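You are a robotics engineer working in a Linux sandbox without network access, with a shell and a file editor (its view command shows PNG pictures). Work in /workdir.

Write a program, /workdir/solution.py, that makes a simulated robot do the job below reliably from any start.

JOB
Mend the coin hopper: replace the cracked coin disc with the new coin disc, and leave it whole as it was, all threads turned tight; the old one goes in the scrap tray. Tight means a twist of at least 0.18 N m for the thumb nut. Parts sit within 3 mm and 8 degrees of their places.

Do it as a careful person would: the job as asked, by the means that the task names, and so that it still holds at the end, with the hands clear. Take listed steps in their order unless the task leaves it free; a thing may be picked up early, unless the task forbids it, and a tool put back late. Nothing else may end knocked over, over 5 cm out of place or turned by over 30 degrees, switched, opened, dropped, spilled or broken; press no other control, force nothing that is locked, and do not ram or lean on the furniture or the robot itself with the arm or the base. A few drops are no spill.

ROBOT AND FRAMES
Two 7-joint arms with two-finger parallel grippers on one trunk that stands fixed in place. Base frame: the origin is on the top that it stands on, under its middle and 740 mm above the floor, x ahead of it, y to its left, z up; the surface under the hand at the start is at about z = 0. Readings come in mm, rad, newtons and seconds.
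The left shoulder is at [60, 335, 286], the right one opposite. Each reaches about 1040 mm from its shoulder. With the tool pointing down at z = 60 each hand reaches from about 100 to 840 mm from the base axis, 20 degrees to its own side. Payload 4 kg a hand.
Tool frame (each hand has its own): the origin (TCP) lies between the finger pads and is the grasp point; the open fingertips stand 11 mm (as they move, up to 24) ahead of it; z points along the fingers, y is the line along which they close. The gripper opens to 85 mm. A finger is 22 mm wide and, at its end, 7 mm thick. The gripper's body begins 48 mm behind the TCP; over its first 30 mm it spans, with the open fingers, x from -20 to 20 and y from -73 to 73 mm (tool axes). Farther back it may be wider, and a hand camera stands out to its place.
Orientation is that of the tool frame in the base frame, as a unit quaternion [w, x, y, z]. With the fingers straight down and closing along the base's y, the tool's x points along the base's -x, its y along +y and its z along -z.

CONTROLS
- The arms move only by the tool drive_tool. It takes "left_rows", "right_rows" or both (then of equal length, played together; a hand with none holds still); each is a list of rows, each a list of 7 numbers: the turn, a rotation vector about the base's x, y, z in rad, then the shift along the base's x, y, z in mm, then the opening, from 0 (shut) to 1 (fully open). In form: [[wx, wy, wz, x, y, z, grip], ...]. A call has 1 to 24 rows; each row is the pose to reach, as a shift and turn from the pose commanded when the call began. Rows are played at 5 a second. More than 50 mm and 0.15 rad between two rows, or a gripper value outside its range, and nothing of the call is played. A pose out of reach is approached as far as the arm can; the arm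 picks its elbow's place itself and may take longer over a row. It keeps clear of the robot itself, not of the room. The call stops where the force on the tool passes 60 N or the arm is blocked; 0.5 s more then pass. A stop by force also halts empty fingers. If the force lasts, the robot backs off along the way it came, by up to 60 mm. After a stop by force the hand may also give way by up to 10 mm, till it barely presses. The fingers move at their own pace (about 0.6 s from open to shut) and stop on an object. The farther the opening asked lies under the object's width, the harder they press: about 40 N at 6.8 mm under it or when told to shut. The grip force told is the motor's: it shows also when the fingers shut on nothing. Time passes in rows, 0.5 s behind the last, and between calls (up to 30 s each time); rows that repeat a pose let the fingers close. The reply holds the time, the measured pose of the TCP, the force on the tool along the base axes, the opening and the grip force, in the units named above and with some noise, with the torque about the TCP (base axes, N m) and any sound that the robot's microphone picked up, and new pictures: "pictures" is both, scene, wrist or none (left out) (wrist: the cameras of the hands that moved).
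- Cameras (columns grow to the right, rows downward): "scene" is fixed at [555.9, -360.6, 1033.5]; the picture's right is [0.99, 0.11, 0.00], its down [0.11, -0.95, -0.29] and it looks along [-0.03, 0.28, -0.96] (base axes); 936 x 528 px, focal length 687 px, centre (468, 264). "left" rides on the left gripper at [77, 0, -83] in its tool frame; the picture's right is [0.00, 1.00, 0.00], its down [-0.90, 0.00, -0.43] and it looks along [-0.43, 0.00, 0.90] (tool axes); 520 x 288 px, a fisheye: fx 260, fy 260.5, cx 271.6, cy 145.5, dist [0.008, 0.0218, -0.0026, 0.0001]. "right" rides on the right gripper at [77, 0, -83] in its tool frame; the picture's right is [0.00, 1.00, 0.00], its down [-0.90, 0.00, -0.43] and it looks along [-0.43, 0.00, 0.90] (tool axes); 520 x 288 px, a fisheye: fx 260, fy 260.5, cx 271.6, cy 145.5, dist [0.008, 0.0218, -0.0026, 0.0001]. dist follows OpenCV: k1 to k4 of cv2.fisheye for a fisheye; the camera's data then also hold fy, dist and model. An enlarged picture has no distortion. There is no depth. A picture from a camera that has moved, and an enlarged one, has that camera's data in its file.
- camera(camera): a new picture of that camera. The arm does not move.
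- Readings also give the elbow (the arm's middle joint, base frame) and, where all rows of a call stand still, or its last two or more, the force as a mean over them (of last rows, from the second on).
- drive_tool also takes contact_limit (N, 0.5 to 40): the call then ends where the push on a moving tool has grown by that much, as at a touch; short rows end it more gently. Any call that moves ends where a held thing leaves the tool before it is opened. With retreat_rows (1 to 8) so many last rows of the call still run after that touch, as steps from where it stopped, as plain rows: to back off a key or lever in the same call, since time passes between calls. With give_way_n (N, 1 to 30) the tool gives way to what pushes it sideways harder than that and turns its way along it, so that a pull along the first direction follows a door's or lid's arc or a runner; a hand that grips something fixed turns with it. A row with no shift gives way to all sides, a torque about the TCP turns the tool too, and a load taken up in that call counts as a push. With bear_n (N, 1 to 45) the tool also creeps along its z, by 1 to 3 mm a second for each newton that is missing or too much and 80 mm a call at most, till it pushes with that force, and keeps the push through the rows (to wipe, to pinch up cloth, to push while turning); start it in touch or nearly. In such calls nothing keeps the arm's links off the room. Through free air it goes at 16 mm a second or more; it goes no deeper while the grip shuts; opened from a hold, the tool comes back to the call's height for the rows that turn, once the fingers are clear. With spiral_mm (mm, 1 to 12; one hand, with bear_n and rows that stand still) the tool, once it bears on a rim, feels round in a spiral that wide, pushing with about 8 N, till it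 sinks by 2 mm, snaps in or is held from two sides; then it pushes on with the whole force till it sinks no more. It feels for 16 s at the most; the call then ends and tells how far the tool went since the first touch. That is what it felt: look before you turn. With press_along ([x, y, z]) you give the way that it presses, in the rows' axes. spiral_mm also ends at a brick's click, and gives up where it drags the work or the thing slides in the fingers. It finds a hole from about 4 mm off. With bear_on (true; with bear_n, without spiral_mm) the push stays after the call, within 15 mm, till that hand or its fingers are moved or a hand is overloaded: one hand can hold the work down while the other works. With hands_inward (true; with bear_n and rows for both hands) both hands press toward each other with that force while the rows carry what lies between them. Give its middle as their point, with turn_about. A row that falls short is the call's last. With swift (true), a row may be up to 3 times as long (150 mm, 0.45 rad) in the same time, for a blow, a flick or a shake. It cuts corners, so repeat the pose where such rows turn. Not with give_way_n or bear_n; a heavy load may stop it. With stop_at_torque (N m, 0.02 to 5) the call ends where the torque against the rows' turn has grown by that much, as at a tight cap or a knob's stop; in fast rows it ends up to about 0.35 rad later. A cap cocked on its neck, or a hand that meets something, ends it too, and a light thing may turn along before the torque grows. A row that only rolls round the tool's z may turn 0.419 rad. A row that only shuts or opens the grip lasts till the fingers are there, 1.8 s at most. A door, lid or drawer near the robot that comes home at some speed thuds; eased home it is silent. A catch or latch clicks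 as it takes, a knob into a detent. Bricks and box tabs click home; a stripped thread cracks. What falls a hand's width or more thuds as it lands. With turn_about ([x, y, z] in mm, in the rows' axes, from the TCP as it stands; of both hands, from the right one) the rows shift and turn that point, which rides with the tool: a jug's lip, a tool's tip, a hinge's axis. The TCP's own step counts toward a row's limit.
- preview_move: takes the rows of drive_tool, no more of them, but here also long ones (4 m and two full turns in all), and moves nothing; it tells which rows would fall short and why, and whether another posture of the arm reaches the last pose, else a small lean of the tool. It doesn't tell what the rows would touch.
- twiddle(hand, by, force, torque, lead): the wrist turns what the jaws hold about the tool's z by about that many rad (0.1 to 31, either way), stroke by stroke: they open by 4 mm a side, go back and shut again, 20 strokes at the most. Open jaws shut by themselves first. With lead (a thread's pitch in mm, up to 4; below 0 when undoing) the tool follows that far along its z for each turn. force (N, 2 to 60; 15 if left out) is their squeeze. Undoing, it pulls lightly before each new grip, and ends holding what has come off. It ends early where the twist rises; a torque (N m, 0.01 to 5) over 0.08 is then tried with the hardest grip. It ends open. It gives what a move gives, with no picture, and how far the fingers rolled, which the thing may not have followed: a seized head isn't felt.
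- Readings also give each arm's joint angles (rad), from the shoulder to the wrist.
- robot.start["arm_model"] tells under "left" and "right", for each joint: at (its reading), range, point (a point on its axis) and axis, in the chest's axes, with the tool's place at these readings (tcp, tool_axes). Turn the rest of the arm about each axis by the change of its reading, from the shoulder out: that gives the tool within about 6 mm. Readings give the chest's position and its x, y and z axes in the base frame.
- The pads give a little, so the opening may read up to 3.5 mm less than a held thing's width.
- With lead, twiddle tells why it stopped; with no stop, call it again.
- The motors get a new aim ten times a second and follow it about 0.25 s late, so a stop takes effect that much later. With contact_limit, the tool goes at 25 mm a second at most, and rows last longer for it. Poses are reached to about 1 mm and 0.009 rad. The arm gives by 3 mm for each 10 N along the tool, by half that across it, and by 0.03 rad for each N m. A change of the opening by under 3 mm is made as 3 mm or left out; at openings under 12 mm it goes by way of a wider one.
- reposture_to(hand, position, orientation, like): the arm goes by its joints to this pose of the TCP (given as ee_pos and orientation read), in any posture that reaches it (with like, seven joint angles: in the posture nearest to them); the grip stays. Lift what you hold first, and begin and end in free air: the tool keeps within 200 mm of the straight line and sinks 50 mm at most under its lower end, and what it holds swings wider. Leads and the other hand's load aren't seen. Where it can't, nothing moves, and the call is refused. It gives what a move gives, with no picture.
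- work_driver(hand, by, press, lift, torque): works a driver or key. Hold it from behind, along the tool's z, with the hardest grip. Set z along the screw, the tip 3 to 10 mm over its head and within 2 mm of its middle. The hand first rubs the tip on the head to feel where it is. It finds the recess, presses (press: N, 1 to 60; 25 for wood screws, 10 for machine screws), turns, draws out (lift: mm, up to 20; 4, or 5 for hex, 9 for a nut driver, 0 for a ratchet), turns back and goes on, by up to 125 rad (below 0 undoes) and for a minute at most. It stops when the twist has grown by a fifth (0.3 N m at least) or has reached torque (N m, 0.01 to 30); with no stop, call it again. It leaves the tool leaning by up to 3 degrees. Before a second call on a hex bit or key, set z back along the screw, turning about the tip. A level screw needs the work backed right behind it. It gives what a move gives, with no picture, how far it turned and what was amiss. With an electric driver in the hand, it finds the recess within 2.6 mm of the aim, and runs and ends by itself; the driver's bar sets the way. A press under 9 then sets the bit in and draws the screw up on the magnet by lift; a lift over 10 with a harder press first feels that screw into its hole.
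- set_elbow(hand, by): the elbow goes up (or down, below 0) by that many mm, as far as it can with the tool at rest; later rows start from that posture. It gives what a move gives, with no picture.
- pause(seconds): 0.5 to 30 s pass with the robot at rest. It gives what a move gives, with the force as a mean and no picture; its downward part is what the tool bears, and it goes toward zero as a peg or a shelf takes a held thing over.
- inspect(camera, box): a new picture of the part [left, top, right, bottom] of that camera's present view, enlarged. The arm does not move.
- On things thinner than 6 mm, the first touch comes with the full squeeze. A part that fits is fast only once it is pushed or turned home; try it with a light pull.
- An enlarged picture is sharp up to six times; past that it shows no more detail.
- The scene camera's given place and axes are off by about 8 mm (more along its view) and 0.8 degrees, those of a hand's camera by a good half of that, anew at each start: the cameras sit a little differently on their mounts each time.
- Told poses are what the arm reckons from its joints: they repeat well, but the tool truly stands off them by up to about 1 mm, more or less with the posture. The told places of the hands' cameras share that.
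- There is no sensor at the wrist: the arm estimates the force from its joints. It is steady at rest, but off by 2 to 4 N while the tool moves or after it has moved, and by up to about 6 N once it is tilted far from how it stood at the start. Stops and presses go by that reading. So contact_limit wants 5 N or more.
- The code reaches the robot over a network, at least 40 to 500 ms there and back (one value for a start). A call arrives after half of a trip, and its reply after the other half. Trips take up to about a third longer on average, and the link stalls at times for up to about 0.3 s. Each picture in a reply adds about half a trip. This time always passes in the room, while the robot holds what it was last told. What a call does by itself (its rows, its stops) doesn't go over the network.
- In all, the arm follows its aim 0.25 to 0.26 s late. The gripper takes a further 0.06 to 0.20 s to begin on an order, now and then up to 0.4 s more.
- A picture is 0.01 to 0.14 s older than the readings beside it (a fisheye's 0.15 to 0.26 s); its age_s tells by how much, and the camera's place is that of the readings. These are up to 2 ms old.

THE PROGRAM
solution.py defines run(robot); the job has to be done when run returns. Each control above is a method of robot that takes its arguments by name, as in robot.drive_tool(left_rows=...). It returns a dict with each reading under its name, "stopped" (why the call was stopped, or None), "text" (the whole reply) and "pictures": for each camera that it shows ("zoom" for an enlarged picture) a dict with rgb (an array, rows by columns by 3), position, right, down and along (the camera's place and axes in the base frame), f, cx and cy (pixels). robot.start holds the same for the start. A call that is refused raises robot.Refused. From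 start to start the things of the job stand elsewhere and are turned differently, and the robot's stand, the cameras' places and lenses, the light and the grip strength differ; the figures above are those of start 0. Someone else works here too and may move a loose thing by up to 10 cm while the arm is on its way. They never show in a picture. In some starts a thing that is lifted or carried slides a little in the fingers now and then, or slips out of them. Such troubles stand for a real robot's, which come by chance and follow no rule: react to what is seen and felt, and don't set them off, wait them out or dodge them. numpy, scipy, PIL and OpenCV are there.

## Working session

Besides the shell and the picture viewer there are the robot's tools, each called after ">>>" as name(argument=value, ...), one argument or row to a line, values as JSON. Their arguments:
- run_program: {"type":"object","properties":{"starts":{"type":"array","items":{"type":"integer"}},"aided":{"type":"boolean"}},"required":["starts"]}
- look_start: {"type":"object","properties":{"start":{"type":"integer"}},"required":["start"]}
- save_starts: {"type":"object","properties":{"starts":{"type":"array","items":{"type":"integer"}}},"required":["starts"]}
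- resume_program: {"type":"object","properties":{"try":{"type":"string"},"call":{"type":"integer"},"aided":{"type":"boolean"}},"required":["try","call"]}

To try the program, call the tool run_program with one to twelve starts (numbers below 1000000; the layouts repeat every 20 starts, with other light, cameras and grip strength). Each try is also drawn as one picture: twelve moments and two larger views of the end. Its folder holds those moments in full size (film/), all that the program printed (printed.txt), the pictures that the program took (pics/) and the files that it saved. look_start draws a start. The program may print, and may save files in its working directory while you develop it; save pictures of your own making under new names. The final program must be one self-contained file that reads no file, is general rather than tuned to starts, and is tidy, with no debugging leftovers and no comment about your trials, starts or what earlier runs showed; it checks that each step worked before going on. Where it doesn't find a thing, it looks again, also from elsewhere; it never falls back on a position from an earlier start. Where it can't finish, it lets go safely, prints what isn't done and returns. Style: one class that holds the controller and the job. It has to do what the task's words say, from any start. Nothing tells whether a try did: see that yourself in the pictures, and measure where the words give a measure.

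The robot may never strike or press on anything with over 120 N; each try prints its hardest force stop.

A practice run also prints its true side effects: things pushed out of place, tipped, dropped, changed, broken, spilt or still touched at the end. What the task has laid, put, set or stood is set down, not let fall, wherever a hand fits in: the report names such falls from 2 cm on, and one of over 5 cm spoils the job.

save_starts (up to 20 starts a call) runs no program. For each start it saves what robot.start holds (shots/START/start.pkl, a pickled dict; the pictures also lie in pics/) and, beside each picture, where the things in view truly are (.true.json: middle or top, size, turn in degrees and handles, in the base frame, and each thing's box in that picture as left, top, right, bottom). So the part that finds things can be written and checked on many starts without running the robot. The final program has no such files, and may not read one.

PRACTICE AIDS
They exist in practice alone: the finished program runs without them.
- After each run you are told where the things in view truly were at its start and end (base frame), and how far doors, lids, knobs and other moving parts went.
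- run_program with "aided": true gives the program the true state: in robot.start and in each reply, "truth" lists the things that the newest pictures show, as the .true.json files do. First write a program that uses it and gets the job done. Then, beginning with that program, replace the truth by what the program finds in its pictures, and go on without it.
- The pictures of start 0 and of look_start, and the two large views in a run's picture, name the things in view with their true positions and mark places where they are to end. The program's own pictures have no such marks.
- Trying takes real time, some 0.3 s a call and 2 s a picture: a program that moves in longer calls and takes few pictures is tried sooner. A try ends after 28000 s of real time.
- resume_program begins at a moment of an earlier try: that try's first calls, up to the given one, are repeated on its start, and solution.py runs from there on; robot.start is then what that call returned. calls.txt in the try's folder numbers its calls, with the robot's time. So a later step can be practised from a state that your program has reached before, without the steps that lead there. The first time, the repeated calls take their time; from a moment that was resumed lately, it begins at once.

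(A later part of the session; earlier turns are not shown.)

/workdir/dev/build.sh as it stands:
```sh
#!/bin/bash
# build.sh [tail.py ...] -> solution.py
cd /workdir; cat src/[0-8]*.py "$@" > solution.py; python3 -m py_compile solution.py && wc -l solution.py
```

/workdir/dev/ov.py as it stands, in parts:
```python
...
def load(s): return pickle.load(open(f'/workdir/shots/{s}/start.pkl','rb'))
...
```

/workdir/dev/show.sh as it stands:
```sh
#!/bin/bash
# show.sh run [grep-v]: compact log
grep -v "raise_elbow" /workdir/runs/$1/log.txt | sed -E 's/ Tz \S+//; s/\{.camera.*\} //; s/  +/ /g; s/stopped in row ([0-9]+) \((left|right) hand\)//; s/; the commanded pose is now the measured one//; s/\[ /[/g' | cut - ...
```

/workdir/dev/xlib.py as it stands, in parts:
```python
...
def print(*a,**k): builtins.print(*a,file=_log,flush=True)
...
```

```bash
cd /workdir && python - <<'E'
import glob,json,collections,numpy as np
D=collections.defaultdict(dict)
for f in glob.glob('runs/*/pics/000_scene.json')+glob.glob('shots/*/pics/000_scene.json'):
    s=int(f.split('/')[1].split('start')[-1]); d=json.load(open(f)); D[s%20][s]=np.round(d['position'],-1).astype(int).tolist()
for k in sorted(D): print(k,' '.join(f"{s}:{p[0]},{p[1]},{p[2]}" for s,p in sorted(D[k].items())[-5:]))
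E
```

```text
0 100:1030,-380,860 200:670,-410,1010 220:1120,-500,710 240:-80,-270,790 260:1040,-380,860
1 61:870,-550,750 101:600,-360,960 201:210,-320,1300 241:270,-180,980 261:0,-150,830
2 42:660,-430,1030 62:510,-350,1060 102:660,-400,1030 222:480,-360,1040 262:980,-500,880
3 63:500,260,1080 103:510,330,1060 203:650,370,1040 243:550,330,1050 263:1110,150,880
4 64:560,-370,1050 104:220,-370,1030 204:860,-470,920 244:200,-350,1030 264:380,-380,1070
5 45:620,-320,1090 65:860,-310,1060 105:860,-330,1060 205:840,-250,1080 265:630,-360,1090
6 146:-100,0,1030 166:-240,530,780 226:-330,-630,390 246:-190,460,860 266:-70,70,1030
7 147:-10,120,1010 167:-180,250,850 187:-20,-10,1000 247:-20,310,870 267:-30,-110,1030
8 48:720,-250,980 68:760,-160,970 108:730,-220,980 208:480,-310,1000 268:540,-210,1020
9 69:-210,210,1110 109:-60,100,1090 129:-50,150,1110 249:-130,40,1060 269:-120,-30,1050
10 10:470,-250,1010 50:630,-430,1310 70:670,-310,980 210:740,-310,960 270:-70,-240,760
11 11:720,-380,970 51:690,-300,1000 71:810,-310,960 211:590,-260,1020 271:600,-240,1020
12 12:580,-270,980 52:810,-230,940 72:640,-270,970 212:590,-300,970 272:760,-230,940
13 173:-80,-60,1070 193:-60,170,1030 233:-300,420,740 253:-50,-10,1020 273:-180,-90,1060
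14 14:600,-280,1010 54:540,-270,1020 74:640,-300,1000 214:580,-260,1020 274:770,-290,970
15 115:-360,250,880 135:580,1140,860 155:-430,90,810 255:-140,180,1010 275:360,830,690
16 16:1110,-350,740 56:470,-280,980 76:1000,-360,800 216:640,-300,1010 276:780,-320,970
17 57:940,-280,1270 77:670,-260,980 237:710,-340,1320 257:620,-270,980 277:620,-330,960
18 18:640,-270,1030 58:540,-220,1040 78:590,-220,1040 218:720,-520,1310 278:890,-390,1310
19 59:-20,140,1080 79:-210,130,1090 119:0,-90,1100 259:10,70,1070 279:-80,0,1050
```

```bash
cd /workdir && bash dev/build.sh dev/tail.py
```

```text
1901 solution.py
```

>>> run_program(
  starts=[261,262,263,270,275,278,273,264,267,271,272,276],
)

```text
start 261: the program ran to its end; ended at 723 s after 379 calls; force stops 0; side effects: none; picture: runs/043_start261/film.png
truly, at the start (base frame, mm): coin disc middle [567.0, 58.0, 10.0], turned 40.0 degrees; stirrer middle [400.0, -20.0, 72.0], turned 0.0 degrees; hopper bowl middle [400.0, -20.0, 81.0], turned 0.0 degrees; spindle cap middle [400.0, -20.0, 89.0], turned 0.0 degrees; thumb nut middle [312.0, -20.0, 67.0], turned 0.0 degrees; thumb nut middle [488.0, -20.0, 67.0], turned 0.0 degrees; cracked coin disc middle [400.0, -20.0, 56.0], turned 0.0 degrees; scrap top [724.0, -44.0, 4.0], turned -26.0 degrees; coin hopper leaflet middle [455.0, 282.0, 133.0], turned -15.0 degrees; scrap tray middle [724.0, -44.0, 18.0], turned -26.0 degrees
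truly, at the end (base frame, mm): coin disc middle [400.0, -20.0, 56.0], turned 90.0 degrees; stirrer middle [401.0, -20.0, 72.0], turned 0.0 degrees; hopper bowl middle [400.0, -21.0, 81.0], turned 0.0 degrees; spindle cap middle [400.0, -20.0, 89.0], turned 1.0 degrees; thumb nut middle [312.0, -20.0, 67.0], turned -145.0 degrees; thumb nut middle [488.0, -20.0, 67.0], turned 73.0 degrees; cracked coin disc middle [714.0, -47.0, 14.0], turned -26.0 degrees; scrap top [724.0, -44.0, 4.0], turned -26.0 degrees; coin hopper leaflet middle [455.0, 282.0, 133.0], turned -15.0 degrees; scrap tray middle [724.0, -44.0, 18.0], turned -26.0 degrees
The hopper is mended.
t 723 calls 379 pics 53 cpu 37 main right

start 262: the program ran to its end; ended at 754 s after 387 calls; force stops 0; side effects: none; picture: runs/043_start262/film.png
truly, at the start (base frame, mm): coin disc middle [562.0, -153.0, 10.0], turned 57.0 degrees; stirrer middle [400.0, -20.0, 72.0], turned 0.0 degrees; hopper bowl middle [400.0, -20.0, 81.0], turned 0.0 degrees; spindle cap middle [400.0, -20.0, 89.0], turned 0.0 degrees; thumb nut middle [312.0, -20.0, 67.0], turned 0.0 degrees; thumb nut middle [488.0, -20.0, 67.0], turned 0.0 degrees; cracked coin disc middle [400.0, -20.0, 56.0], turned 0.0 degrees; scrap top [779.0, 41.0, 4.0], turned 25.0 degrees; coin hopper leaflet middle [418.0, 174.0, 133.0], turned -4.0 degrees
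truly, at the end (base frame, mm): coin disc middle [400.0, -20.0, 56.0], turned 90.0 degrees; stirrer middle [400.0, -20.0, 72.0], turned 0.0 degrees; hopper bowl middle [400.0, -20.0, 81.0], turned 0.0 degrees; spindle cap middle [400.0, -20.0, 89.0], turned 1.0 degrees; thumb nut middle [312.0, -20.0, 67.0], turned -173.0 degrees; thumb nut middle [488.0, -20.0, 67.0], turned 36.0 degrees; cracked coin disc middle [772.0, 38.0, 14.0], turned 25.0 degrees; scrap top [779.0, 41.0, 4.0], turned 25.0 degrees; coin hopper leaflet middle [418.0, 174.0, 133.0], turned -4.0 degrees
The hopper is mended.
t 754 calls 387 pics 53 cpu 36 main right

start 263: the program ran to its end; ended at 806 s after 375 calls; force stops 0; side effects: none; picture: runs/043_start263/film.png
truly, at the start (base frame, mm): coin disc middle [430.0, -99.0, 10.0], turned -29.0 degrees; stirrer middle [600.0, 20.0, 72.0], turned -180.0 degrees; hopper bowl middle [600.0, 20.0, 81.0], turned -180.0 degrees; spindle cap middle [600.0, 20.0, 89.0], turned -180.0 degrees; thumb nut middle [688.0, 20.0, 67.0], turned -180.0 degrees; thumb nut middle [512.0, 20.0, 67.0], turned -180.0 degrees; cracked coin disc middle [600.0, 20.0, 56.0], turned 180.0 degrees; scrap top [255.0, 64.0, 4.0], turned 168.0 degrees; scrap tray middle [255.0, 64.0, 18.0], turned 168.0 degrees; coin hopper leaflet middle [711.0, -293.0, 133.0], turned 175.0 degrees
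truly, at the end (base frame, mm): coin disc middle [600.0, 20.0, 56.0], turned 0.0 degrees; stirrer middle [601.0, 20.0, 72.0], turned 180.0 degrees; hopper bowl middle [600.0, 20.0, 81.0], turned 180.0 degrees; spindle cap middle [600.0, 20.0, 89.0], turned -180.0 degrees; thumb nut middle [688.0, 20.0, 67.0], turned 37.0 degrees; thumb nut middle [512.0, 20.0, 67.0], turned -115.0 degrees; cracked coin disc middle [256.0, 63.0, 14.0], turned 148.0 degrees; scrap top [255.0, 64.0, 4.0], turned 168.0 degrees; coin hopper leaflet middle [711.0, -293.0, 133.0], turned 175.0 degrees; scrap tray middle [255.0, 64.0, 18.0], turned 168.0 degrees
The hopper is mended.
t 806 calls 375 pics 53 cpu 36 main left

start 270: the program ran to its end; ended at 999 s after 466 calls; force stops 0; side effects: none; picture: runs/043_start270/film.png
truly, at the start (base frame, mm): coin disc middle [697.0, -134.0, 10.0], turned -76.0 degrees; stirrer middle [400.0, -20.0, 72.0], turned 0.0 degrees; hopper bowl middle [400.0, -20.0, 81.0], turned 0.0 degrees; spindle cap middle [400.0, -20.0, 89.0], turned 0.0 degrees; thumb nut middle [312.0, -20.0, 67.0], turned 0.0 degrees; thumb nut middle [488.0, -20.0, 67.0], turned 0.0 degrees; cracked coin disc middle [400.0, -20.0, 56.0], turned 0.0 degrees; scrap top [642.0, 32.0, 4.0], turned 79.0 degrees; coin hopper leaflet middle [464.0, 249.0, 133.0], turned -7.0 degrees; scrap tray middle [642.0, 32.0, 18.0], turned 79.0 degrees
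truly, at the end (base frame, mm): coin disc middle [400.0, -20.0, 56.0], turned -90.0 degrees; stirrer middle [400.0, -20.0, 72.0], turned 0.0 degrees; hopper bowl middle [399.0, -20.0, 81.0], turned 0.0 degrees; spindle cap middle [400.0, -20.0, 89.0], turned 3.0 degrees; thumb nut middle [312.0, -20.0, 67.0], turned -89.0 degrees; thumb nut middle [488.0, -20.0, 67.0], turned -61.0 degrees; cracked coin disc middle [642.0, 33.0, 14.0], turned -12.0 degrees; scrap top [642.0, 32.0, 4.0], turned 79.0 degrees; coin hopper leaflet middle [464.0, 249.0, 133.0], turned -7.0 degrees; scrap tray middle [642.0, 32.0, 18.0], turned 79.0 degrees
Trouble: the first thumb nut slipped out of the fingers.
The hopper is mended.
t 999 calls 466 pics 63 cpu 77 main right

start 275: the program ran to its end; ended at 856 s after 407 calls; force stops 0; side effects: none; picture: runs/043_start275/film.png
truly, at the start (base frame, mm): coin disc middle [156.0, 46.0, 10.0], turned 170.0 degrees; stirrer middle [339.0, 156.0, 72.0], turned -135.0 degrees; hopper bowl middle [339.0, 156.0, 81.0], turned -135.0 degrees; spindle cap middle [339.0, 156.0, 89.0], turned -135.0 degrees; thumb nut middle [402.0, 218.0, 67.0], turned -135.0 degrees; thumb nut middle [277.0, 93.0, 67.0], turned -135.0 degrees; cracked coin disc middle [339.0, 156.0, 56.0], turned -135.0 degrees; scrap top [79.0, -120.0, 4.0], turned -150.0 degrees; coin hopper leaflet middle [503.0, 10.0, 133.0], turned -142.0 degrees; scrap tray middle [79.0, -120.0, 18.0], turned -150.0 degrees
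truly, at the end (base frame, mm): coin disc middle [340.0, 156.0, 56.0], turned -135.0 degrees; stirrer middle [340.0, 156.0, 72.0], turned -135.0 degrees; hopper bowl middle [340.0, 156.0, 81.0], turned -135.0 degrees; spindle cap middle [339.0, 156.0, 89.0], turned -135.0 degrees; thumb nut middle [402.0, 218.0, 67.0], turned 25.0 degrees; thumb nut middle [277.0, 93.0, 67.0], turned 171.0 degrees; cracked coin disc middle [72.0, -124.0, 14.0], turned -130.0 degrees; scrap top [79.0, -120.0, 4.0], turned -150.0 degrees; coin hopper leaflet middle [503.0, 10.0, 133.0], turned -142.0 degrees
Trouble: the first thumb nut slipped out of the fingers.
Trouble: the second thumb nut slipped out of the fingers.
The hopper is mended.
t 856 calls 407 pics 57 cpu 62 main left

start 278: the program ran to its end; ended at 779 s after 403 calls; force stops 0; side effects: none; picture: runs/043_start278/film.png
truly, at the start (base frame, mm): coin disc middle [747.0, -113.0, 10.0], turned 115.0 degrees; stirrer middle [500.0, -20.0, 72.0], turned 0.0 degrees; hopper bowl middle [500.0, -20.0, 81.0], turned 0.0 degrees; spindle cap middle [500.0, -20.0, 89.0], turned 0.0 degrees; thumb nut middle [412.0, -20.0, 67.0], turned 0.0 degrees; thumb nut middle [588.0, -20.0, 67.0], turned 0.0 degrees; cracked coin disc middle [500.0, -20.0, 56.0], turned 0.0 degrees; scrap top [667.0, 102.0, 4.0], turned -137.0 degrees; coin hopper leaflet middle [461.0, 308.0, 133.0], turned -2.0 degrees; scrap tray middle [667.0, 102.0, 18.0], turned -137.0 degrees
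truly, at the end (base frame, mm): coin disc middle [500.0, -20.0, 56.0], turned 180.0 degrees; stirrer middle [500.0, -20.0, 72.0], turned 0.0 degrees; hopper bowl middle [500.0, -21.0, 81.0], turned 0.0 degrees; spindle cap middle [500.0, -20.0, 89.0], turned -1.0 degrees; thumb nut middle [412.0, -20.0, 67.0], turned 56.0 degrees; thumb nut middle [588.0, -20.0, 67.0], turned 77.0 degrees; cracked coin disc middle [668.0, 101.0, 14.0], turned 43.0 degrees; scrap top [667.0, 102.0, 4.0], turned -137.0 degrees; scrap tray middle [667.0, 102.0, 18.0], turned -137.0 degrees; coin hopper leaflet middle [461.0, 308.0, 133.0], turned -2.0 degrees
The hopper is mended.
t 778 calls 403 pics 56 cpu 37 main left

start 273: the program ran to its end; ended at 981 s after 569 calls; force stops 0; side effects: none; picture: runs/043_start273/film.png
truly, at the start (base frame, mm): coin disc middle [211.0, -268.0, 10.0], turned 58.0 degrees; stirrer middle [180.0, 0.0, 72.0], turned -90.0 degrees; hopper bowl middle [180.0, 0.0, 81.0], turned -90.0 degrees; spindle cap middle [180.0, 0.0, 89.0], turned -90.0 degrees; thumb nut middle [180.0, 88.0, 67.0], turned -90.0 degrees; thumb nut middle [180.0, -88.0, 67.0], turned -90.0 degrees; cracked coin disc middle [180.0, 0.0, 56.0], turned -90.0 degrees; scrap top [19.0, -157.0, 4.0], turned 71.0 degrees; coin hopper leaflet middle [468.0, 68.0, 133.0], turned -82.0 degrees
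truly, at the end (base frame, mm): coin disc middle [180.0, -1.0, 56.0], turned 0.0 degrees; stirrer middle [180.0, -1.0, 72.0], turned -90.0 degrees; hopper bowl middle [181.0, -1.0, 81.0], turned -90.0 degrees; spindle cap middle [180.0, 0.0, 89.0], turned -90.0 degrees; thumb nut middle [180.0, 88.0, 67.0], turned -49.0 degrees; thumb nut middle [180.0, -88.0, 67.0], turned -26.0 degrees; cracked coin disc middle [13.0, -156.0, 14.0], turned -39.0 degrees; scrap top [19.0, -157.0, 4.0], turned 71.0 degrees; scrap tray middle [19.0, -157.0, 18.0], turned 71.0 degrees; coin hopper leaflet middle [468.0, 68.0, 133.0], turned -82.0 degrees
The hopper is mended.
t 981 calls 569 pics 53 cpu 44 main left

start 264: the program ran to its end; ended at 819 s after 387 calls; force stops 0; side effects: none; picture: runs/043_start264/film.png
truly, at the start (base frame, mm): coin disc middle [492.0, -174.0, 10.0], turned 172.0 degrees; stirrer middle [400.0, -20.0, 72.0], turned 0.0 degrees; hopper bowl middle [400.0, -20.0, 81.0], turned 0.0 degrees; spindle cap middle [400.0, -20.0, 89.0], turned 0.0 degrees; thumb nut middle [312.0, -20.0, 67.0], turned 0.0 degrees; thumb nut middle [488.0, -20.0, 67.0], turned 0.0 degrees; cracked coin disc middle [400.0, -20.0, 56.0], turned 0.0 degrees; scrap top [675.0, 91.0, 4.0], turned 0.0 degrees; coin hopper leaflet middle [289.0, 172.0, 133.0], turned -1.0 degrees
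truly, at the end (base frame, mm): coin disc middle [400.0, -20.0, 56.0], turned 180.0 degrees; stirrer middle [400.0, -20.0, 72.0], turned 0.0 degrees; hopper bowl middle [399.0, -21.0, 81.0], turned 0.0 degrees; spindle cap middle [400.0, -20.0, 89.0], turned -1.0 degrees; thumb nut middle [312.0, -20.0, 67.0], turned 166.0 degrees; thumb nut middle [488.0, -20.0, 67.0], turned 27.0 degrees; cracked coin disc middle [676.0, 91.0, 14.0], turned 0.0 degrees; scrap top [675.0, 91.0, 4.0], turned 0.0 degrees; coin hopper leaflet middle [289.0, 172.0, 133.0], turned -1.0 degrees; scrap tray middle [675.0, 91.0, 18.0], turned 0.0 degrees
The hopper is mended.
t 818 calls 387 pics 57 cpu 40 main left

start 267: the program ran to its end; ended at 902 s after 504 calls; force stops 0; side effects: none; picture: runs/043_start267/film.png
truly, at the start (base frame, mm): coin disc middle [154.0, -219.0, 10.0], turned 38.0 degrees; stirrer middle [180.0, 0.0, 72.0], turned -90.0 degrees; hopper bowl middle [180.0, 0.0, 81.0], turned -90.0 degrees; spindle cap middle [180.0, 0.0, 89.0], turned -90.0 degrees; thumb nut middle [180.0, 88.0, 67.0], turned -90.0 degrees; thumb nut middle [180.0, -88.0, 67.0], turned -90.0 degrees; cracked coin disc middle [180.0, 0.0, 56.0], turned -90.0 degrees; scrap top [338.0, -316.0, 4.0], turned -88.0 degrees; coin hopper leaflet middle [484.0, -10.0, 133.0], turned -89.0 degrees; scrap tray middle [338.0, -316.0, 18.0], turned -88.0 degrees
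truly, at the end (base frame, mm): coin disc middle [180.0, 0.0, 56.0], turned 0.0 degrees; stirrer middle [180.0, -1.0, 72.0], turned -90.0 degrees; hopper bowl middle [180.0, -1.0, 81.0], turned -90.0 degrees; spindle cap middle [180.0, 0.0, 89.0], turned -90.0 degrees; thumb nut middle [180.0, 88.0, 67.0], turned -77.0 degrees; thumb nut middle [180.0, -88.0, 67.0], turned -34.0 degrees; cracked coin disc middle [338.0, -309.0, 14.0], turned -98.0 degrees; scrap top [338.0, -316.0, 4.0], turned -88.0 degrees; coin hopper leaflet middle [484.0, -10.0, 133.0], turned -89.0 degrees; scrap tray middle [338.0, -316.0, 18.0], turned -88.0 degrees
The hopper is mended.
t 902 calls 504 pics 53 cpu 36 main left

start 271: the program ran to its end; ended at 869 s after 399 calls; force stops 0; side effects: none; picture: runs/043_start271/film.png
truly, at the start (base frame, mm): coin disc middle [492.0, -179.0, 10.0], turned 102.0 degrees; stirrer middle [400.0, -20.0, 72.0], turned 0.0 degrees; hopper bowl middle [400.0, -20.0, 81.0], turned 0.0 degrees; spindle cap middle [400.0, -20.0, 89.0], turned 0.0 degrees; thumb nut middle [312.0, -20.0, 67.0], turned 0.0 degrees; thumb nut middle [488.0, -20.0, 67.0], turned 0.0 degrees; cracked coin disc middle [400.0, -20.0, 56.0], turned 0.0 degrees; scrap top [772.0, -11.0, 4.0], turned 10.0 degrees; coin hopper leaflet middle [510.0, 263.0, 133.0], turned 13.0 degrees
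truly, at the end (base frame, mm): coin disc middle [400.0, -20.0, 56.0], turned 90.0 degrees; stirrer middle [400.0, -20.0, 72.0], turned 0.0 degrees; hopper bowl middle [400.0, -20.0, 81.0], turned 0.0 degrees; spindle cap middle [400.0, -20.0, 89.0], turned 0.0 degrees; thumb nut middle [312.0, -20.0, 67.0], turned -88.0 degrees; thumb nut middle [488.0, -20.0, 67.0], turned 36.0 degrees; cracked coin disc middle [765.0, -12.0, 14.0], turned 10.0 degrees; scrap top [772.0, -11.0, 4.0], turned 10.0 degrees; coin hopper leaflet middle [510.0, 263.0, 133.0], turned 13.0 degrees; scrap tray middle [772.0, -11.0, 18.0], turned 10.0 degrees
The hopper is mended.
t 869 calls 399 pics 53 cpu 38 main right

start 272: the program ran to its end; ended at 829 s after 378 calls; force stops 0; side effects: none; picture: runs/043_start272/film.png
truly, at the start (base frame, mm): coin disc middle [557.0, 40.0, 10.0], turned 20.0 degrees; stirrer middle [400.0, -20.0, 72.0], turned 0.0 degrees; hopper bowl middle [400.0, -20.0, 81.0], turned 0.0 degrees; spindle cap middle [400.0, -20.0, 89.0], turned 0.0 degrees; thumb nut middle [312.0, -20.0, 67.0], turned 0.0 degrees; thumb nut middle [488.0, -20.0, 67.0], turned 0.0 degrees; cracked coin disc middle [400.0, -20.0, 56.0], turned 0.0 degrees; scrap top [708.0, -85.0, 4.0], turned 17.0 degrees; coin hopper leaflet middle [466.0, 256.0, 133.0], turned 0.0 degrees; scrap tray middle [708.0, -85.0, 18.0], turned 17.0 degrees
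truly, at the end (base frame, mm): coin disc middle [400.0, -20.0, 56.0], turned 0.0 degrees; stirrer middle [400.0, -20.0, 72.0], turned 0.0 degrees; hopper bowl middle [401.0, -20.0, 81.0], turned 0.0 degrees; spindle cap middle [400.0, -20.0, 89.0], turned 1.0 degrees; thumb nut middle [312.0, -20.0, 67.0], turned -85.0 degrees; thumb nut middle [488.0, -20.0, 67.0], turned 72.0 degrees; cracked coin disc middle [709.0, -84.0, 14.0], turned 17.0 degrees; scrap top [708.0, -85.0, 4.0], turned 17.0 degrees; coin hopper leaflet middle [466.0, 256.0, 133.0], turned 0.0 degrees; scrap tray middle [708.0, -85.0, 18.0], turned 17.0 degrees
The hopper is mended.
t 828 calls 378 pics 56 cpu 46 main right

start 276: the program ran to its end; ended at 846 s after 369 calls; force stops 0; side effects: none; picture: runs/043_start276/film.png
truly, at the start (base frame, mm): coin disc middle [597.0, -34.0, 10.0], turned -163.0 degrees; stirrer middle [400.0, -20.0, 72.0], turned 0.0 degrees; hopper bowl middle [400.0, -20.0, 81.0], turned 0.0 degrees; spindle cap middle [400.0, -20.0, 89.0], turned 0.0 degrees; thumb nut middle [312.0, -20.0, 67.0], turned 0.0 degrees; thumb nut middle [488.0, -20.0, 67.0], turned 0.0 degrees; cracked coin disc middle [400.0, -20.0, 56.0], turned 0.0 degrees; scrap top [754.0, 32.0, 4.0], turned -15.0 degrees; coin hopper leaflet middle [391.0, 205.0, 133.0], turned 5.0 degrees
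truly, at the end (base frame, mm): coin disc middle [400.0, -20.0, 56.0], turned 180.0 degrees; stirrer middle [400.0, -20.0, 72.0], turned 0.0 degrees; hopper bowl middle [399.0, -20.0, 81.0], turned 0.0 degrees; spindle cap middle [400.0, -20.0, 89.0], turned 3.0 degrees; thumb nut middle [312.0, -20.0, 67.0], turned -175.0 degrees; thumb nut middle [488.0, -20.0, 67.0], turned 65.0 degrees; cracked coin disc middle [746.0, 34.0, 14.0], turned 5.0 degrees; scrap top [754.0, 32.0, 4.0], turned -15.0 degrees; coin hopper leaflet middle [391.0, 205.0, 133.0], turned 5.0 degrees; scrap tray middle [754.0, 32.0, 18.0], turned -15.0 degrees
The hopper is mended.
t 846 calls 369 pics 53 cpu 37 main right
```

```bash
cd /workdir && for r in runs/043_*; do echo -n "${r#runs/043_start} $(grep -c 'TWIST True' $r/log.txt)/$(grep -c 'TWIST False' $r/log.txt) NONE $(grep -c NONE $r/log.txt); "; done; echo; for r in 041_start241 043_start270 043_start275; do W=190 bash dev/show.sh $r | grep -B4 -A7 'slipped' | grep -vE 'HEARD|recover/s|camera|inspect' | sed -E 's/ r-?[0-9.]+ l.* F / F /' ; echo; done
```

```text
261 4/0 NONE 0; 262 4/0 NONE 0; 263 4/0 NONE 0; 264 4/0 NONE 3; 267 4/0 NONE 0; 270 4/0 NONE 0; 271 4/0 NONE 0; 272 4/0 NONE 1; 273 4/0 NONE 0; 275 4/0 NONE 0; 276 4/0 NONE 0; 278 4/0 NONE 0; 
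50 138s r take_off/unscrew/slide 1 [488.5 -20.2 112.7] F [-0.9, 0.3, -0.5] w 26.5 g 42.4 
51 139s r travel/take_route/follow 1 [488.5 -20.9 140.9] F [-2.5, -0.2, -0.8] w 26.5 g 42.5 
53 144s r travel/take_route/follow 6 [593.2 -141.7 140.2] F [-0.8, 0.7, 2.5] w 0.0 g 34.1 STOP : the held thing left the tool heard: thud
>>> Trouble: the first thumb nut slipped out of the fingers.
 SIGHT first thumb nut share 1.00/0.62 cpu 8.2 [594.6 -144.1 -1.2] 88.7 lean 0.3 
>>> Done: take off the first thumb nut.
58 158s r travel/take_route/follow 9 [312.1 -19.3 164.9] F [-0.2, 0.3, 0.3] w 34.8 g 0.0 

280 546s r descend/lower/slide 8 {'contact_limit': 8} [519.2 -187. 28. ] F [0.0, 0.1, 0.8] w 34.8 g 0.0 
281 547s r fetch/take/set_jaws 1 [519.4 -186.9 28.3] F [0.1, 0.1, 1.2] w 27.6 g 42.5 
282 548s r fetch/take/slide 2 [518.9 -187. 53.6] F [0.0, 0.6, -1.7] w 27.6 g 42.5 
283 550s r travel/take_route/follow 2 [518.8 -186.6 117.3] F [0.1, -1.4, 0.6] w 0.0 g 34.7 STOP : the held thing left the tool
>>> Trouble: the first thumb nut slipped out of the fingers.
 SIGHT first thumb nut share 0.78/0.89 cpu 7.3 [485.9 -147. 16.6] -12.6 lean 179.4 
288 566s r travel/take_route/follow 19 [489.8 -159.2 72.7] F [0.2, -1.6, 2.7] w 34.8 g 0.1 

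64 175s l travel/take_route/follow 5 [203.8 -46.9 53.1] F [-0.6, -1.3, -1.0] w 26.8 g 39.0 
 HOLD first thumb nut share 0.99/0.60 [-0.3 0.2 28.4] lean 0.4 
66 177s l set_aside/set_down/slide 2 {'contact_limit': 9} [204.3 -47.9 40.1] F [0.1, -1.7, 0.0] w 0.0 g 31.8 STOP : the held thing left the t
>>> Trouble: the first thumb nut slipped out of the fingers.
 SIGHT first thumb nut share 1.00/0.62 cpu 6.7 [191.6 -51.2 -1.6] 33.7 lean 0.2 
>>> Done: take off the first thumb nut.
71 188s l travel/take_route/follow 2 [204. -47.9 165.7] F [0.9, -0.8, -0.6] w 34.7 g 0.0 
--
333 675s l descend/lower/slide 8 {'contact_limit': 8} [492.4 309.8 27.7] F [-0.2, 0.2, 1.5] w 34.7 g 0.1 
334 676s l fetch/take/set_jaws 1 [492.4 309.7 27.8] F [-0.1, 0.0, 1.8] w 27.2 g 38.8 
335 677s l fetch/take/slide 2 [492.7 309.9 53. ] F [0.2, -1.1, -0.7] w 24.8 g 1.8 
336 678s l travel/take_route/follow 2 [492.6 309.8 61.1] F [0.0, -0.4, -1.3] w 0.0 g 31.6 STOP : the held thing left the tool
>>> Trouble: the second thumb nut slipped out of the fingers.
 SIGHT second thumb nut share 0.98/0.62 cpu 6.9 [494.8 308.2 2.9] 68.9 lean 38.8 
341 692s l travel/take_route/follow 19 [495.1 290.6 71.5] F [-0.8, -1.8, 0.0] w 34.7 g 0.1 
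```

```bash
cd /workdir && cp -r src src_bak_043 && sed -n 1,20p dev/drops.py; grep -h "Trouble" runs/0{1,2}*/printed.txt runs/03[0-7]*/printed.txt runs/04[1-3]*/printed.txt 2>/dev/null | grep -E 'slip|slid' | sort | uniq -c
```

```text
# ======================= DROP INJECTION (experiments only) =======================
_play = HopperRepair.play
_D = Record(rng=None, part=None, left=None, count={})
DROP_P = 0.6
def play(self, arm, poses, **options):
    D = _D
    if D.rng is None: D.rng = np.random.default_rng(int(abs(self.robot.start['left_ee_pos'][0] * 10)))
    part = arm.held
    if part is not D.part:
        D.part, D.left = part, None
        if part is not None and D.count.get((part.name, part.seated), 0) < 1 and D.rng.random() < DROP_P:
            D.left = int(D.rng.integers(2, 13))
    free = part is not None and not part.seated and not options and gap(poses[-1], arm.aim) > 8
    if free and D.left is not None:
        if D.left >= len(poses): D.left -= len(poses)
        else:
            k = D.left; D.left = None; key = (part.name, False); D.count[key] = D.count.get(key, 0) + 0.5
            rows = [[*turn_between(arm.aim, p), *(p - arm.aim)[:3, 3], (0 if i < k - 1 else part.width + 8) / 85] for i, p in enumerate(poses[:k + 2])]
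            self.read(self.robot.drive_tool(**{f"{arm.name}_rows": np.array(rows).tolist()})); arm.aim = poses[:k + 2][-1]
      4 Trouble: the bowl slipped out of the fingers.
      4 Trouble: the cracked coin disc slipped out of the fingers.
     14 Trouble: the first thumb nut slipped out of the fingers.
      2 Trouble: the new coin disc slipped out of the fingers.
      1 Trouble: the second thumb nut has slid in the fingers.
     11 Trouble: the second thumb nut slipped out of the fingers.
      3 Trouble: the spindle cap slipped out of the fingers.
      1 Trouble: the stirrer slipped out of the fingers.
```

```bash
cd /workdir && sed -i 's/^DROP_P = 0.6/DROP_P = 0.35/' dev/drops.py && bash dev/build.sh dev/tail.py dev/drops.py
```

```text
1929 solution.py
```

>>> run_program(
  starts=[1,4,6,27,10,13,15,17,19,22],
  aided=true,
)

```text
start 1: the program ran to its end; ended at 2076 s after 652 calls; force stops 0; side effects: none; picture: runs/044_start1/film.png
truly, at the start (base frame, mm): coin disc middle [567.0, 58.0, 10.0], turned 40.0 degrees; stirrer middle [400.0, -20.0, 72.0], turned 0.0 degrees; hopper bowl middle [400.0, -20.0, 81.0], turned 0.0 degrees; spindle cap middle [400.0, -20.0, 89.0], turned 0.0 degrees; thumb nut middle [312.0, -20.0, 67.0], turned 0.0 degrees; thumb nut middle [488.0, -20.0, 67.0], turned 0.0 degrees; cracked coin disc middle [400.0, -20.0, 56.0], turned 0.0 degrees; scrap top [724.0, -44.0, 4.0], turned -26.0 degrees; coin hopper leaflet middle [455.0, 282.0, 133.0], turned -15.0 degrees; scrap tray middle [724.0, -44.0, 18.0], turned -26.0 degrees
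truly, at the end (base frame, mm): coin disc middle [400.0, -20.0, 56.0], turned 90.0 degrees; stirrer middle [400.0, -20.0, 72.0], turned 0.0 degrees; hopper bowl middle [404.0, -214.0, 27.0], turned -109.0 degrees; spindle cap middle [400.0, -20.0, 89.0], turned 0.0 degrees; thumb nut middle [256.0, 125.0, 9.0], turned 173.0 degrees; thumb nut middle [555.0, -87.0, 9.0], turned -11.0 degrees; cracked coin disc middle [721.0, -51.0, 14.0], turned -46.0 degrees; scrap top [724.0, -44.0, 4.0], turned -26.0 degrees; coin hopper leaflet middle [455.0, 282.0, 133.0], turned -15.0 degrees; scrap tray middle [724.0, -44.0, 18.0], turned -26.0 degrees
Trouble: the first thumb nut slipped out of the fingers.
Trouble: the stirrer slipped out of the fingers.
Trouble: the cracked coin disc slipped out of the fingers.
Trouble: the cracked coin disc slipped out of the fingers.
Trouble: the new coin disc slipped out of the fingers.
Trouble: the new coin disc slipped out of the fingers.
Trouble: the bowl slipped out of the fingers.
Trouble: the bowl can't be found.
Trouble: the bowl can't be found.
Stopped: the bowl can't be found. Not done: fit the bowl; fit the first thumb nut; fit the second thumb nut; clear the hands
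t 2076 calls 652 pics 279 cpu 1337 main right

start 4: the program ran to its end; ended at 1251 s after 302 calls; force stops 0; side effects: none; picture: runs/044_start4/film.png
truly, at the start (base frame, mm): coin disc middle [492.0, -174.0, 10.0], turned 172.0 degrees; stirrer middle [400.0, -20.0, 72.0], turned 0.0 degrees; hopper bowl middle [400.0, -20.0, 81.0], turned 0.0 degrees; spindle cap middle [400.0, -20.0, 89.0], turned 0.0 degrees; thumb nut middle [312.0, -20.0, 67.0], turned 0.0 degrees; thumb nut middle [488.0, -20.0, 67.0], turned 0.0 degrees; cracked coin disc middle [400.0, -20.0, 56.0], turned 0.0 degrees; scrap top [675.0, 91.0, 4.0], turned 0.0 degrees; coin hopper leaflet middle [289.0, 172.0, 133.0], turned -1.0 degrees
truly, at the end (base frame, mm): coin disc middle [492.0, -174.0, 10.0], turned 172.0 degrees; stirrer middle [400.0, -20.0, 72.0], turned 0.0 degrees; hopper bowl middle [301.0, -179.0, 37.0], turned -34.0 degrees; spindle cap middle [400.0, -20.0, 89.0], turned 0.0 degrees; thumb nut middle [208.0, -67.0, 9.0], turned 145.0 degrees; thumb nut middle [371.0, -199.0, 9.0], turned -83.0 degrees; cracked coin disc middle [400.0, -20.0, 56.0], turned 0.0 degrees; scrap top [675.0, 91.0, 4.0], turned 0.0 degrees; coin hopper leaflet middle [289.0, 172.0, 133.0], turned -1.0 degrees; scrap tray middle [675.0, 91.0, 18.0], turned 0.0 degrees
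Trouble: the bowl slipped out of the fingers.
Stopped: the bowl can't be found. Not done: take off the bowl; take off the spindle cap; take off the stirrer; lay the cracked disc in the scrap tray; fit the new coin disc; fit the stirrer; fit the spindle cap; fit the bowl; fit the first thumb nut; fit the second thumb nut; clear the hands
t 1251 calls 302 pics 126 cpu 707 main left

start 6: the program ran to its end; ended at 677 s after 371 calls; force stops 0; side effects: none; picture: runs/044_start6/film.png
truly, at the start (base frame, mm): coin disc middle [214.0, -79.0, 10.0], turned 80.0 degrees; stirrer middle [230.0, 150.0, 72.0], turned -90.0 degrees; hopper bowl middle [230.0, 150.0, 81.0], turned -90.0 degrees; spindle cap middle [230.0, 150.0, 89.0], turned -90.0 degrees; thumb nut middle [230.0, 238.0, 67.0], turned -90.0 degrees; thumb nut middle [230.0, 62.0, 67.0], turned -90.0 degrees; cracked coin disc middle [230.0, 150.0, 56.0], turned -90.0 degrees; scrap top [335.0, -233.0, 4.0], turned -107.0 degrees; coin hopper leaflet middle [417.0, 228.0, 133.0], turned -86.0 degrees; scrap tray middle [335.0, -233.0, 18.0], turned -107.0 degrees
truly, at the end (base frame, mm): coin disc middle [231.0, 150.0, 56.0], turned 90.0 degrees; stirrer middle [230.0, 150.0, 72.0], turned -90.0 degrees; hopper bowl middle [518.0, -114.0, 27.0], turned 171.0 degrees; spindle cap middle [313.0, 94.0, 10.0], turned -101.0 degrees; thumb nut middle [230.0, 341.0, 9.0], turned -105.0 degrees; thumb nut middle [294.0, -16.0, 9.0], turned -34.0 degrees; cracked coin disc middle [335.0, -233.0, 14.0], turned -137.0 degrees; scrap top [335.0, -233.0, 4.0], turned -107.0 degrees; coin hopper leaflet middle [417.0, 228.0, 133.0], turned -86.0 degrees
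Trouble: the first thumb nut slipped out of the fingers.
Trouble: the stirrer slipped out of the fingers.
Trouble: the stirrer slipped out of the fingers.
Trouble: the spindle cap slipped out of the fingers.
Stopped: the spindle cap is out of reach. Not done: fit the spindle cap; fit the bowl; fit the first thumb nut; fit the second thumb nut; clear the hands
t 676 calls 371 pics 67 cpu 90 main right

start 27: the program ran to its end; ended at 438 s after 214 calls; force stops 0; side effects: none; picture: runs/044_start27/film.png
truly, at the start (base frame, mm): coin disc middle [154.0, -219.0, 10.0], turned 38.0 degrees; stirrer middle [180.0, 0.0, 72.0], turned -90.0 degrees; hopper bowl middle [180.0, 0.0, 81.0], turned -90.0 degrees; spindle cap middle [180.0, 0.0, 89.0], turned -90.0 degrees; thumb nut middle [180.0, 88.0, 67.0], turned -90.0 degrees; thumb nut middle [180.0, -88.0, 67.0], turned -90.0 degrees; cracked coin disc middle [180.0, 0.0, 56.0], turned -90.0 degrees; scrap top [338.0, -316.0, 4.0], turned -88.0 degrees; coin hopper leaflet middle [484.0, -10.0, 133.0], turned -89.0 degrees; scrap tray middle [338.0, -316.0, 18.0], turned -88.0 degrees
truly, at the end (base frame, mm): coin disc middle [154.0, -219.0, 10.0], turned 38.0 degrees; stirrer middle [180.0, 0.0, 72.0], turned -96.0 degrees; hopper bowl middle [348.0, 457.0, 27.0], turned 23.0 degrees; spindle cap middle [201.0, -19.0, 59.0], turned 133.0 degrees; thumb nut middle [445.0, 385.0, 9.0], turned 47.0 degrees; thumb nut middle [276.0, -168.0, 9.0], turned -70.0 degrees; cracked coin disc middle [180.0, 0.0, 56.0], turned -90.0 degrees; scrap top [338.0, -316.0, 4.0], turned -88.0 degrees; coin hopper leaflet middle [484.0, -10.0, 133.0], turned -89.0 degrees; scrap tray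 middle [338.0, -316.0, 18.0], turned -88.0 degrees
Trouble: the spindle cap slipped out of the fingers.
Stopped: the stirrer is out of reach. Not done: take off the stirrer; lay the cracked disc in the scrap tray; fit the new coin disc; fit the stirrer; fit the spindle cap; fit the bowl; fit the first thumb nut; fit the second thumb nut; clear the hands
t 438 calls 214 pics 29 cpu 38 main left

start 10: the program ran to its end; ended at 954 s after 419 calls; force stops 0; side effects: wj hop worn was dropped, not set down; picture: runs/044_start10/film.png
truly, at the start (base frame, mm): coin disc middle [697.0, -134.0, 10.0], turned -76.0 degrees; stirrer middle [400.0, -20.0, 72.0], turned 0.0 degrees; hopper bowl middle [400.0, -20.0, 81.0], turned 0.0 degrees; spindle cap middle [400.0, -20.0, 89.0], turned 0.0 degrees; thumb nut middle [312.0, -20.0, 67.0], turned 0.0 degrees; thumb nut middle [488.0, -20.0, 67.0], turned 0.0 degrees; cracked coin disc middle [400.0, -20.0, 56.0], turned 0.0 degrees; scrap top [642.0, 32.0, 4.0], turned 79.0 degrees; coin hopper leaflet middle [464.0, 249.0, 133.0], turned -7.0 degrees; scrap tray middle [642.0, 32.0, 18.0], turned 79.0 degrees
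truly, at the end (base frame, mm): coin disc middle [400.0, -20.0, 56.0], turned -90.0 degrees; stirrer middle [400.0, -20.0, 72.0], turned -1.0 degrees; hopper bowl middle [400.0, -20.0, 81.0], turned 0.0 degrees; spindle cap middle [400.0, -20.0, 89.0], turned 4.0 degrees; thumb nut middle [312.0, -20.0, 67.0], turned -104.0 degrees; thumb nut middle [488.0, -20.0, 67.0], turned -110.0 degrees; cracked coin disc middle [641.0, 32.0, 14.0], turned -11.0 degrees; scrap top [642.0, 32.0, 4.0], turned 79.0 degrees; coin hopper leaflet middle [464.0, 249.0, 133.0], turned -7.0 degrees; scrap tray middle [642.0, 32.0, 18.0], turned 79.0 degrees
Trouble: the first thumb nut slipped out of the fingers.
Trouble: the second thumb nut slipped out of the fingers.
Trouble: the first thumb nut slipped out of the fingers.
Trouble: the cracked coin disc slipped out of the fingers.
The hopper is mended.
t 954 calls 419 pics 69 cpu 129 main right

start 13: the program ran to its end; ended at 815 s after 355 calls; force stops 0; side effects: none; picture: runs/044_start13/film.png
truly, at the start (base frame, mm): coin disc middle [211.0, -268.0, 10.0], turned 58.0 degrees; stirrer middle [180.0, 0.0, 72.0], turned -90.0 degrees; hopper bowl middle [180.0, 0.0, 81.0], turned -90.0 degrees; spindle cap middle [180.0, 0.0, 89.0], turned -90.0 degrees; thumb nut middle [180.0, 88.0, 67.0], turned -90.0 degrees; thumb nut middle [180.0, -88.0, 67.0], turned -90.0 degrees; cracked coin disc middle [180.0, 0.0, 56.0], turned -90.0 degrees; scrap top [19.0, -157.0, 4.0], turned 71.0 degrees; coin hopper leaflet middle [468.0, 68.0, 133.0], turned -82.0 degrees
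truly, at the end (base frame, mm): coin disc middle [190.0, -336.0, 10.0], turned 54.0 degrees; stirrer middle [305.0, -113.0, 7.0], turned -32.0 degrees; hopper bowl middle [372.0, -289.0, 27.0], turned -138.0 degrees; thumb nut middle [309.0, -192.0, 9.0], turned -159.0 degrees; cracked coin disc middle [12.0, -155.0, 14.0], turned -40.0 degrees; scrap top [19.0, -157.0, 4.0], turned 71.0 degrees; scrap tray middle [19.0, -157.0, 18.0], turned 71.0 degrees; coin hopper leaflet middle [468.0, 68.0, 133.0], turned -82.0 degrees
Trouble: the first thumb nut slipped out of the fingers.
Trouble: the bowl slipped out of the fingers.
Trouble: the spindle cap slipped out of the fingers.
Trouble: the stirrer slipped out of the fingers.
Trouble: the spindle cap slipped out of the fingers.
Trouble: the cracked coin disc slipped out of the fingers.
Stopped: the new coin disc is out of reach. Not done: fit the new coin disc; fit the stirrer; fit the spindle cap; fit the bowl; fit the first thumb nut; fit the second thumb nut; clear the hands
t 815 calls 355 pics 74 cpu 222 main left

start 15: the program ran to its end; ended at 4274 s after 964 calls; force stops 0; side effects: none; picture: runs/044_start15/film.png
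truly, at the start (base frame, mm): coin disc middle [156.0, 46.0, 10.0], turned 170.0 degrees; stirrer middle [339.0, 156.0, 72.0], turned -135.0 degrees; hopper bowl middle [339.0, 156.0, 81.0], turned -135.0 degrees; spindle cap middle [339.0, 156.0, 89.0], turned -135.0 degrees; thumb nut middle [402.0, 218.0, 67.0], turned -135.0 degrees; thumb nut middle [277.0, 93.0, 67.0], turned -135.0 degrees; cracked coin disc middle [339.0, 156.0, 56.0], turned -135.0 degrees; scrap top [79.0, -120.0, 4.0], turned -150.0 degrees; coin hopper leaflet middle [503.0, 10.0, 133.0], turned -142.0 degrees
truly, at the end (base frame, mm): coin disc middle [340.0, 156.0, 56.0], turned -135.0 degrees; stirrer middle [339.0, 155.0, 72.0], turned -135.0 degrees; hopper bowl middle [381.0, 364.0, 50.0], turned -154.0 degrees; spindle cap middle [339.0, 156.0, 89.0], turned -124.0 degrees; thumb nut middle [492.0, 308.0, 9.0], turned 25.0 degrees; thumb nut middle [205.0, -48.0, 9.0], turned 35.0 degrees; cracked coin disc middle [72.0, -124.0, 14.0], turned -130.0 degrees; scrap top [79.0, -120.0, 4.0], turned -150.0 degrees; coin hopper leaflet middle [503.0, 10.0, 133.0], turned -142.0 degrees
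Trouble: the second thumb nut slipped out of the fingers.
Trouble: the stirrer slipped out of the fingers.
Trouble: the new coin disc slipped out of the fingers.
Trouble: the stirrer slipped out of the fingers.
Trouble: the spindle cap slipped out of the fingers.
Trouble: the bowl slipped out of the fingers.
Trouble: there is no clear way for the arm.
Trouble: there is no clear way for the arm.
Trouble: there is no clear way for the arm.
Trouble: there is no clear way for the arm.
Trouble: there is no clear way for the arm.
Trouble: there is no clear way for the arm.
Trouble: there is no clear way for the arm.
Trouble: there is no clear way for the arm.
Stopped: too many tries to fit the bowl. Not done: fit the bowl; fit the first thumb nut; fit the second thumb nut; clear the hands
t 4274 calls 964 pics 518 cpu 3335 main left

start 17: the program ran to its end; ended at 704 s after 274 calls; force stops 0; side effects: none; picture: runs/044_start17/film.png
truly, at the start (base frame, mm): coin disc middle [619.0, -60.0, 10.0], turned 91.0 degrees; stirrer middle [400.0, -20.0, 72.0], turned 0.0 degrees; hopper bowl middle [400.0, -20.0, 81.0], turned 0.0 degrees; spindle cap middle [400.0, -20.0, 89.0], turned 0.0 degrees; thumb nut middle [312.0, -20.0, 67.0], turned 0.0 degrees; thumb nut middle [488.0, -20.0, 67.0], turned 0.0 degrees; cracked coin disc middle [400.0, -20.0, 56.0], turned 0.0 degrees; scrap top [770.0, -24.0, 4.0], turned -21.0 degrees; coin hopper leaflet middle [406.0, 244.0, 133.0], turned 15.0 degrees
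truly, at the end (base frame, mm): coin disc middle [619.0, -60.0, 10.0], turned 91.0 degrees; stirrer middle [161.0, -141.0, 7.0], turned -43.0 degrees; hopper bowl middle [352.0, -212.0, 27.0], turned -27.0 degrees; spindle cap middle [592.0, 51.0, 10.0], turned 17.0 degrees; thumb nut middle [207.0, -68.0, 9.0], turned 145.0 degrees; thumb nut middle [691.0, -19.0, 13.0], turned -64.0 degrees; cracked coin disc middle [204.0, -40.0, 11.0], turned -110.0 degrees; scrap top [777.0, -25.0, 4.0], turned -21.0 degrees; coin hopper leaflet middle [406.0, 244.0, 133.0], turned 15.0 degrees
Trouble: the first thumb nut slipped out of the fingers.
Trouble: the cracked coin disc slipped out of the fingers.
Trouble: the left arm falls short.
Trouble: the left arm falls short.
Trouble: the left arm falls short.
Trouble: the left arm falls short.
Trouble: the left arm falls short.
Trouble: the left arm falls short.
Stopped: too many tries to lay the cracked disc in the scrap tray. Not done: lay the cracked disc in the scrap tray; fit the new coin disc; fit the stirrer; fit the spindle cap; fit the bowl; fit the first thumb nut; fit the second thumb nut; clear the hands
t 704 calls 274 pics 79 cpu 230 main left

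start 19: the program ran to its end; ended at 1239 s after 651 calls; force stops 0; side effects: none; picture: runs/044_start19/film.png
truly, at the start (base frame, mm): coin disc middle [110.0, 24.0, 10.0], turned -173.0 degrees; stirrer middle [230.0, 150.0, 72.0], turned -90.0 degrees; hopper bowl middle [230.0, 150.0, 81.0], turned -90.0 degrees; spindle cap middle [230.0, 150.0, 89.0], turned -90.0 degrees; thumb nut middle [230.0, 238.0, 67.0], turned -90.0 degrees; thumb nut middle [230.0, 62.0, 67.0], turned -90.0 degrees; cracked coin disc middle [230.0, 150.0, 56.0], turned -90.0 degrees; scrap top [224.0, -189.0, 4.0], turned -111.0 degrees; coin hopper leaflet middle [563.0, 190.0, 133.0], turned -89.0 degrees; scrap tray middle [224.0, -189.0, 18.0], turned -111.0 degrees
truly, at the end (base frame, mm): coin disc middle [230.0, 150.0, 56.0], turned -180.0 degrees; stirrer middle [230.0, 150.0, 72.0], turned -90.0 degrees; hopper bowl middle [230.0, 150.0, 81.0], turned -90.0 degrees; spindle cap middle [230.0, 150.0, 89.0], turned -90.0 degrees; thumb nut middle [230.0, 238.0, 67.0], turned -39.0 degrees; thumb nut middle [230.0, 62.0, 67.0], turned 30.0 degrees; cracked coin disc middle [214.0, -193.0, 14.0], turned -141.0 degrees; scrap top [224.0, -189.0, 4.0], turned -111.0 degrees; coin hopper leaflet middle [563.0, 190.0, 133.0], turned -89.0 degrees
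Trouble: the first thumb nut slipped out of the fingers.
Trouble: the first thumb nut slipped out of the fingers.
Trouble: the new coin disc slipped out of the fingers.
Trouble: the stirrer slipped out of the fingers.
Trouble: the second thumb nut slipped out of the fingers.
The hopper is mended.
t 1239 calls 651 pics 89 cpu 142 main right

start 22: the program ran to its end; ended at 656 s after 345 calls; force stops 0; side effects: none; picture: runs/044_start22/film.png
truly, at the start (base frame, mm): coin disc middle [562.0, -153.0, 10.0], turned 57.0 degrees; stirrer middle [400.0, -20.0, 72.0], turned 0.0 degrees; hopper bowl middle [400.0, -20.0, 81.0], turned 0.0 degrees; spindle cap middle [400.0, -20.0, 89.0], turned 0.0 degrees; thumb nut middle [312.0, -20.0, 67.0], turned 0.0 degrees; thumb nut middle [488.0, -20.0, 67.0], turned 0.0 degrees; cracked coin disc middle [400.0, -20.0, 56.0], turned 0.0 degrees; scrap top [779.0, 41.0, 4.0], turned 25.0 degrees; coin hopper leaflet middle [418.0, 174.0, 133.0], turned -4.0 degrees
truly, at the end (base frame, mm): coin disc middle [400.0, -20.0, 56.0], turned 90.0 degrees; stirrer middle [400.0, -20.0, 72.0], turned -180.0 degrees; hopper bowl middle [399.0, -20.0, 81.0], turned 0.0 degrees; spindle cap middle [400.0, -20.0, 89.0], turned 1.0 degrees; thumb nut middle [425.0, -212.0, 9.0], turned 89.0 degrees; thumb nut middle [535.0, -26.0, 11.0], turned -100.0 degrees; cracked coin disc middle [773.0, 38.0, 14.0], turned 25.0 degrees; scrap top [779.0, 41.0, 4.0], turned 25.0 degrees; coin hopper leaflet middle [418.0, 174.0, 133.0], turned -4.0 degrees
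Trouble: the new coin disc slipped out of the fingers.
Trouble: the stirrer slipped out of the fingers.
Trouble: the first thumb nut slipped out of the fingers.
Stopped: the first thumb nut is out of reach. Not done: fit the first thumb nut; fit the second thumb nut; clear the hands
t 656 calls 345 pics 70 cpu 77 main right
```

```bash
cd /workdir && for r in runs/*; do if [ -f $r/printed.txt ] && ! grep -q DROP $r/log.txt 2>/dev/null; then x=$(grep -hE 'slip|slid' $r/printed.txt | sed -E 's/Trouble: the //; s/ out of the fingers.//; s/ in the fingers.//' | cut -c1-40 | head -8 | tr '\n' ';'); [ -n "$x" ] && echo "${r#runs/} $x"; fi; done; ls runs | wc -l; for s in 1 4 6 27 13 15 17 22; do echo "-- $s"; grep DROP runs/044_start$s/log.txt | grep -v scene | tail -1 | cut -c1-160; done
```

```text
014_start0 new coin disc slipped;
016_start40 first thumb nut slipped;second thumb nut slipped;
016_start53 second thumb nut slipped;
016_start56 first thumb nut slipped;
016_start59 first thumb nut slipped;
030_start0 second thumb nut has slid;
030_start59 second thumb nut slipped;
033_start104 first thumb nut slipped;
033_start108 second thumb nut slipped;
035_start115 first thumb nut slipped;cracked coin disc slipped;
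036_start200 spindle cap slipped;bowl slipped;
036_start203 first thumb nut slipped;bowl slipped;
036_start211 second thumb nut slipped;
036_start212 stirrer slipped;
037_start211 first thumb nut slipped;second thumb nut slipped;
040_start3 second thumb nut slipped;spindle cap slipped;
041_start241 first thumb nut slipped;
043_start270 first thumb nut slipped;
043_start275 first thumb nut slipped;second thumb nut slipped;
166
-- 1
   DROP bowl right from [ -0.  -1. 139.] to [(array([   4., -195.,   27.]), 180)]
-- 4
   DROP bowl left from [-144. -216.  139.] to [(array([ -98., -158.,   37.]), 11)]
-- 6
   DROP spindle cap right from [ -0.  -0. 104.] to [(array([55., 83., 10.]), 180)]
-- 27
   DROP spindle cap left from [ 58.  65. 106.] to [(array([20., 22., 59.]), 110)]
-- 13
   DROP cracked coin disc left from [ 156. -166.   49.] to [(array([ 155., -168.,   14.]), 0)]
-- 15
   DROP bowl left from [-97. -16. 140.] to [(array([-177., -118.,   50.]), 89)]
-- 17
   DROP cracked coin disc left from [  1.  -1. 132.] to [(array([ 1.,  3., 87.]), 11)]
-- 22
   DROP first thumb nut right from [88.  0. 89.] to [(array([  25., -192.,    9.]), 0), (array([135.,  -6.,  11.]), 167)]
```

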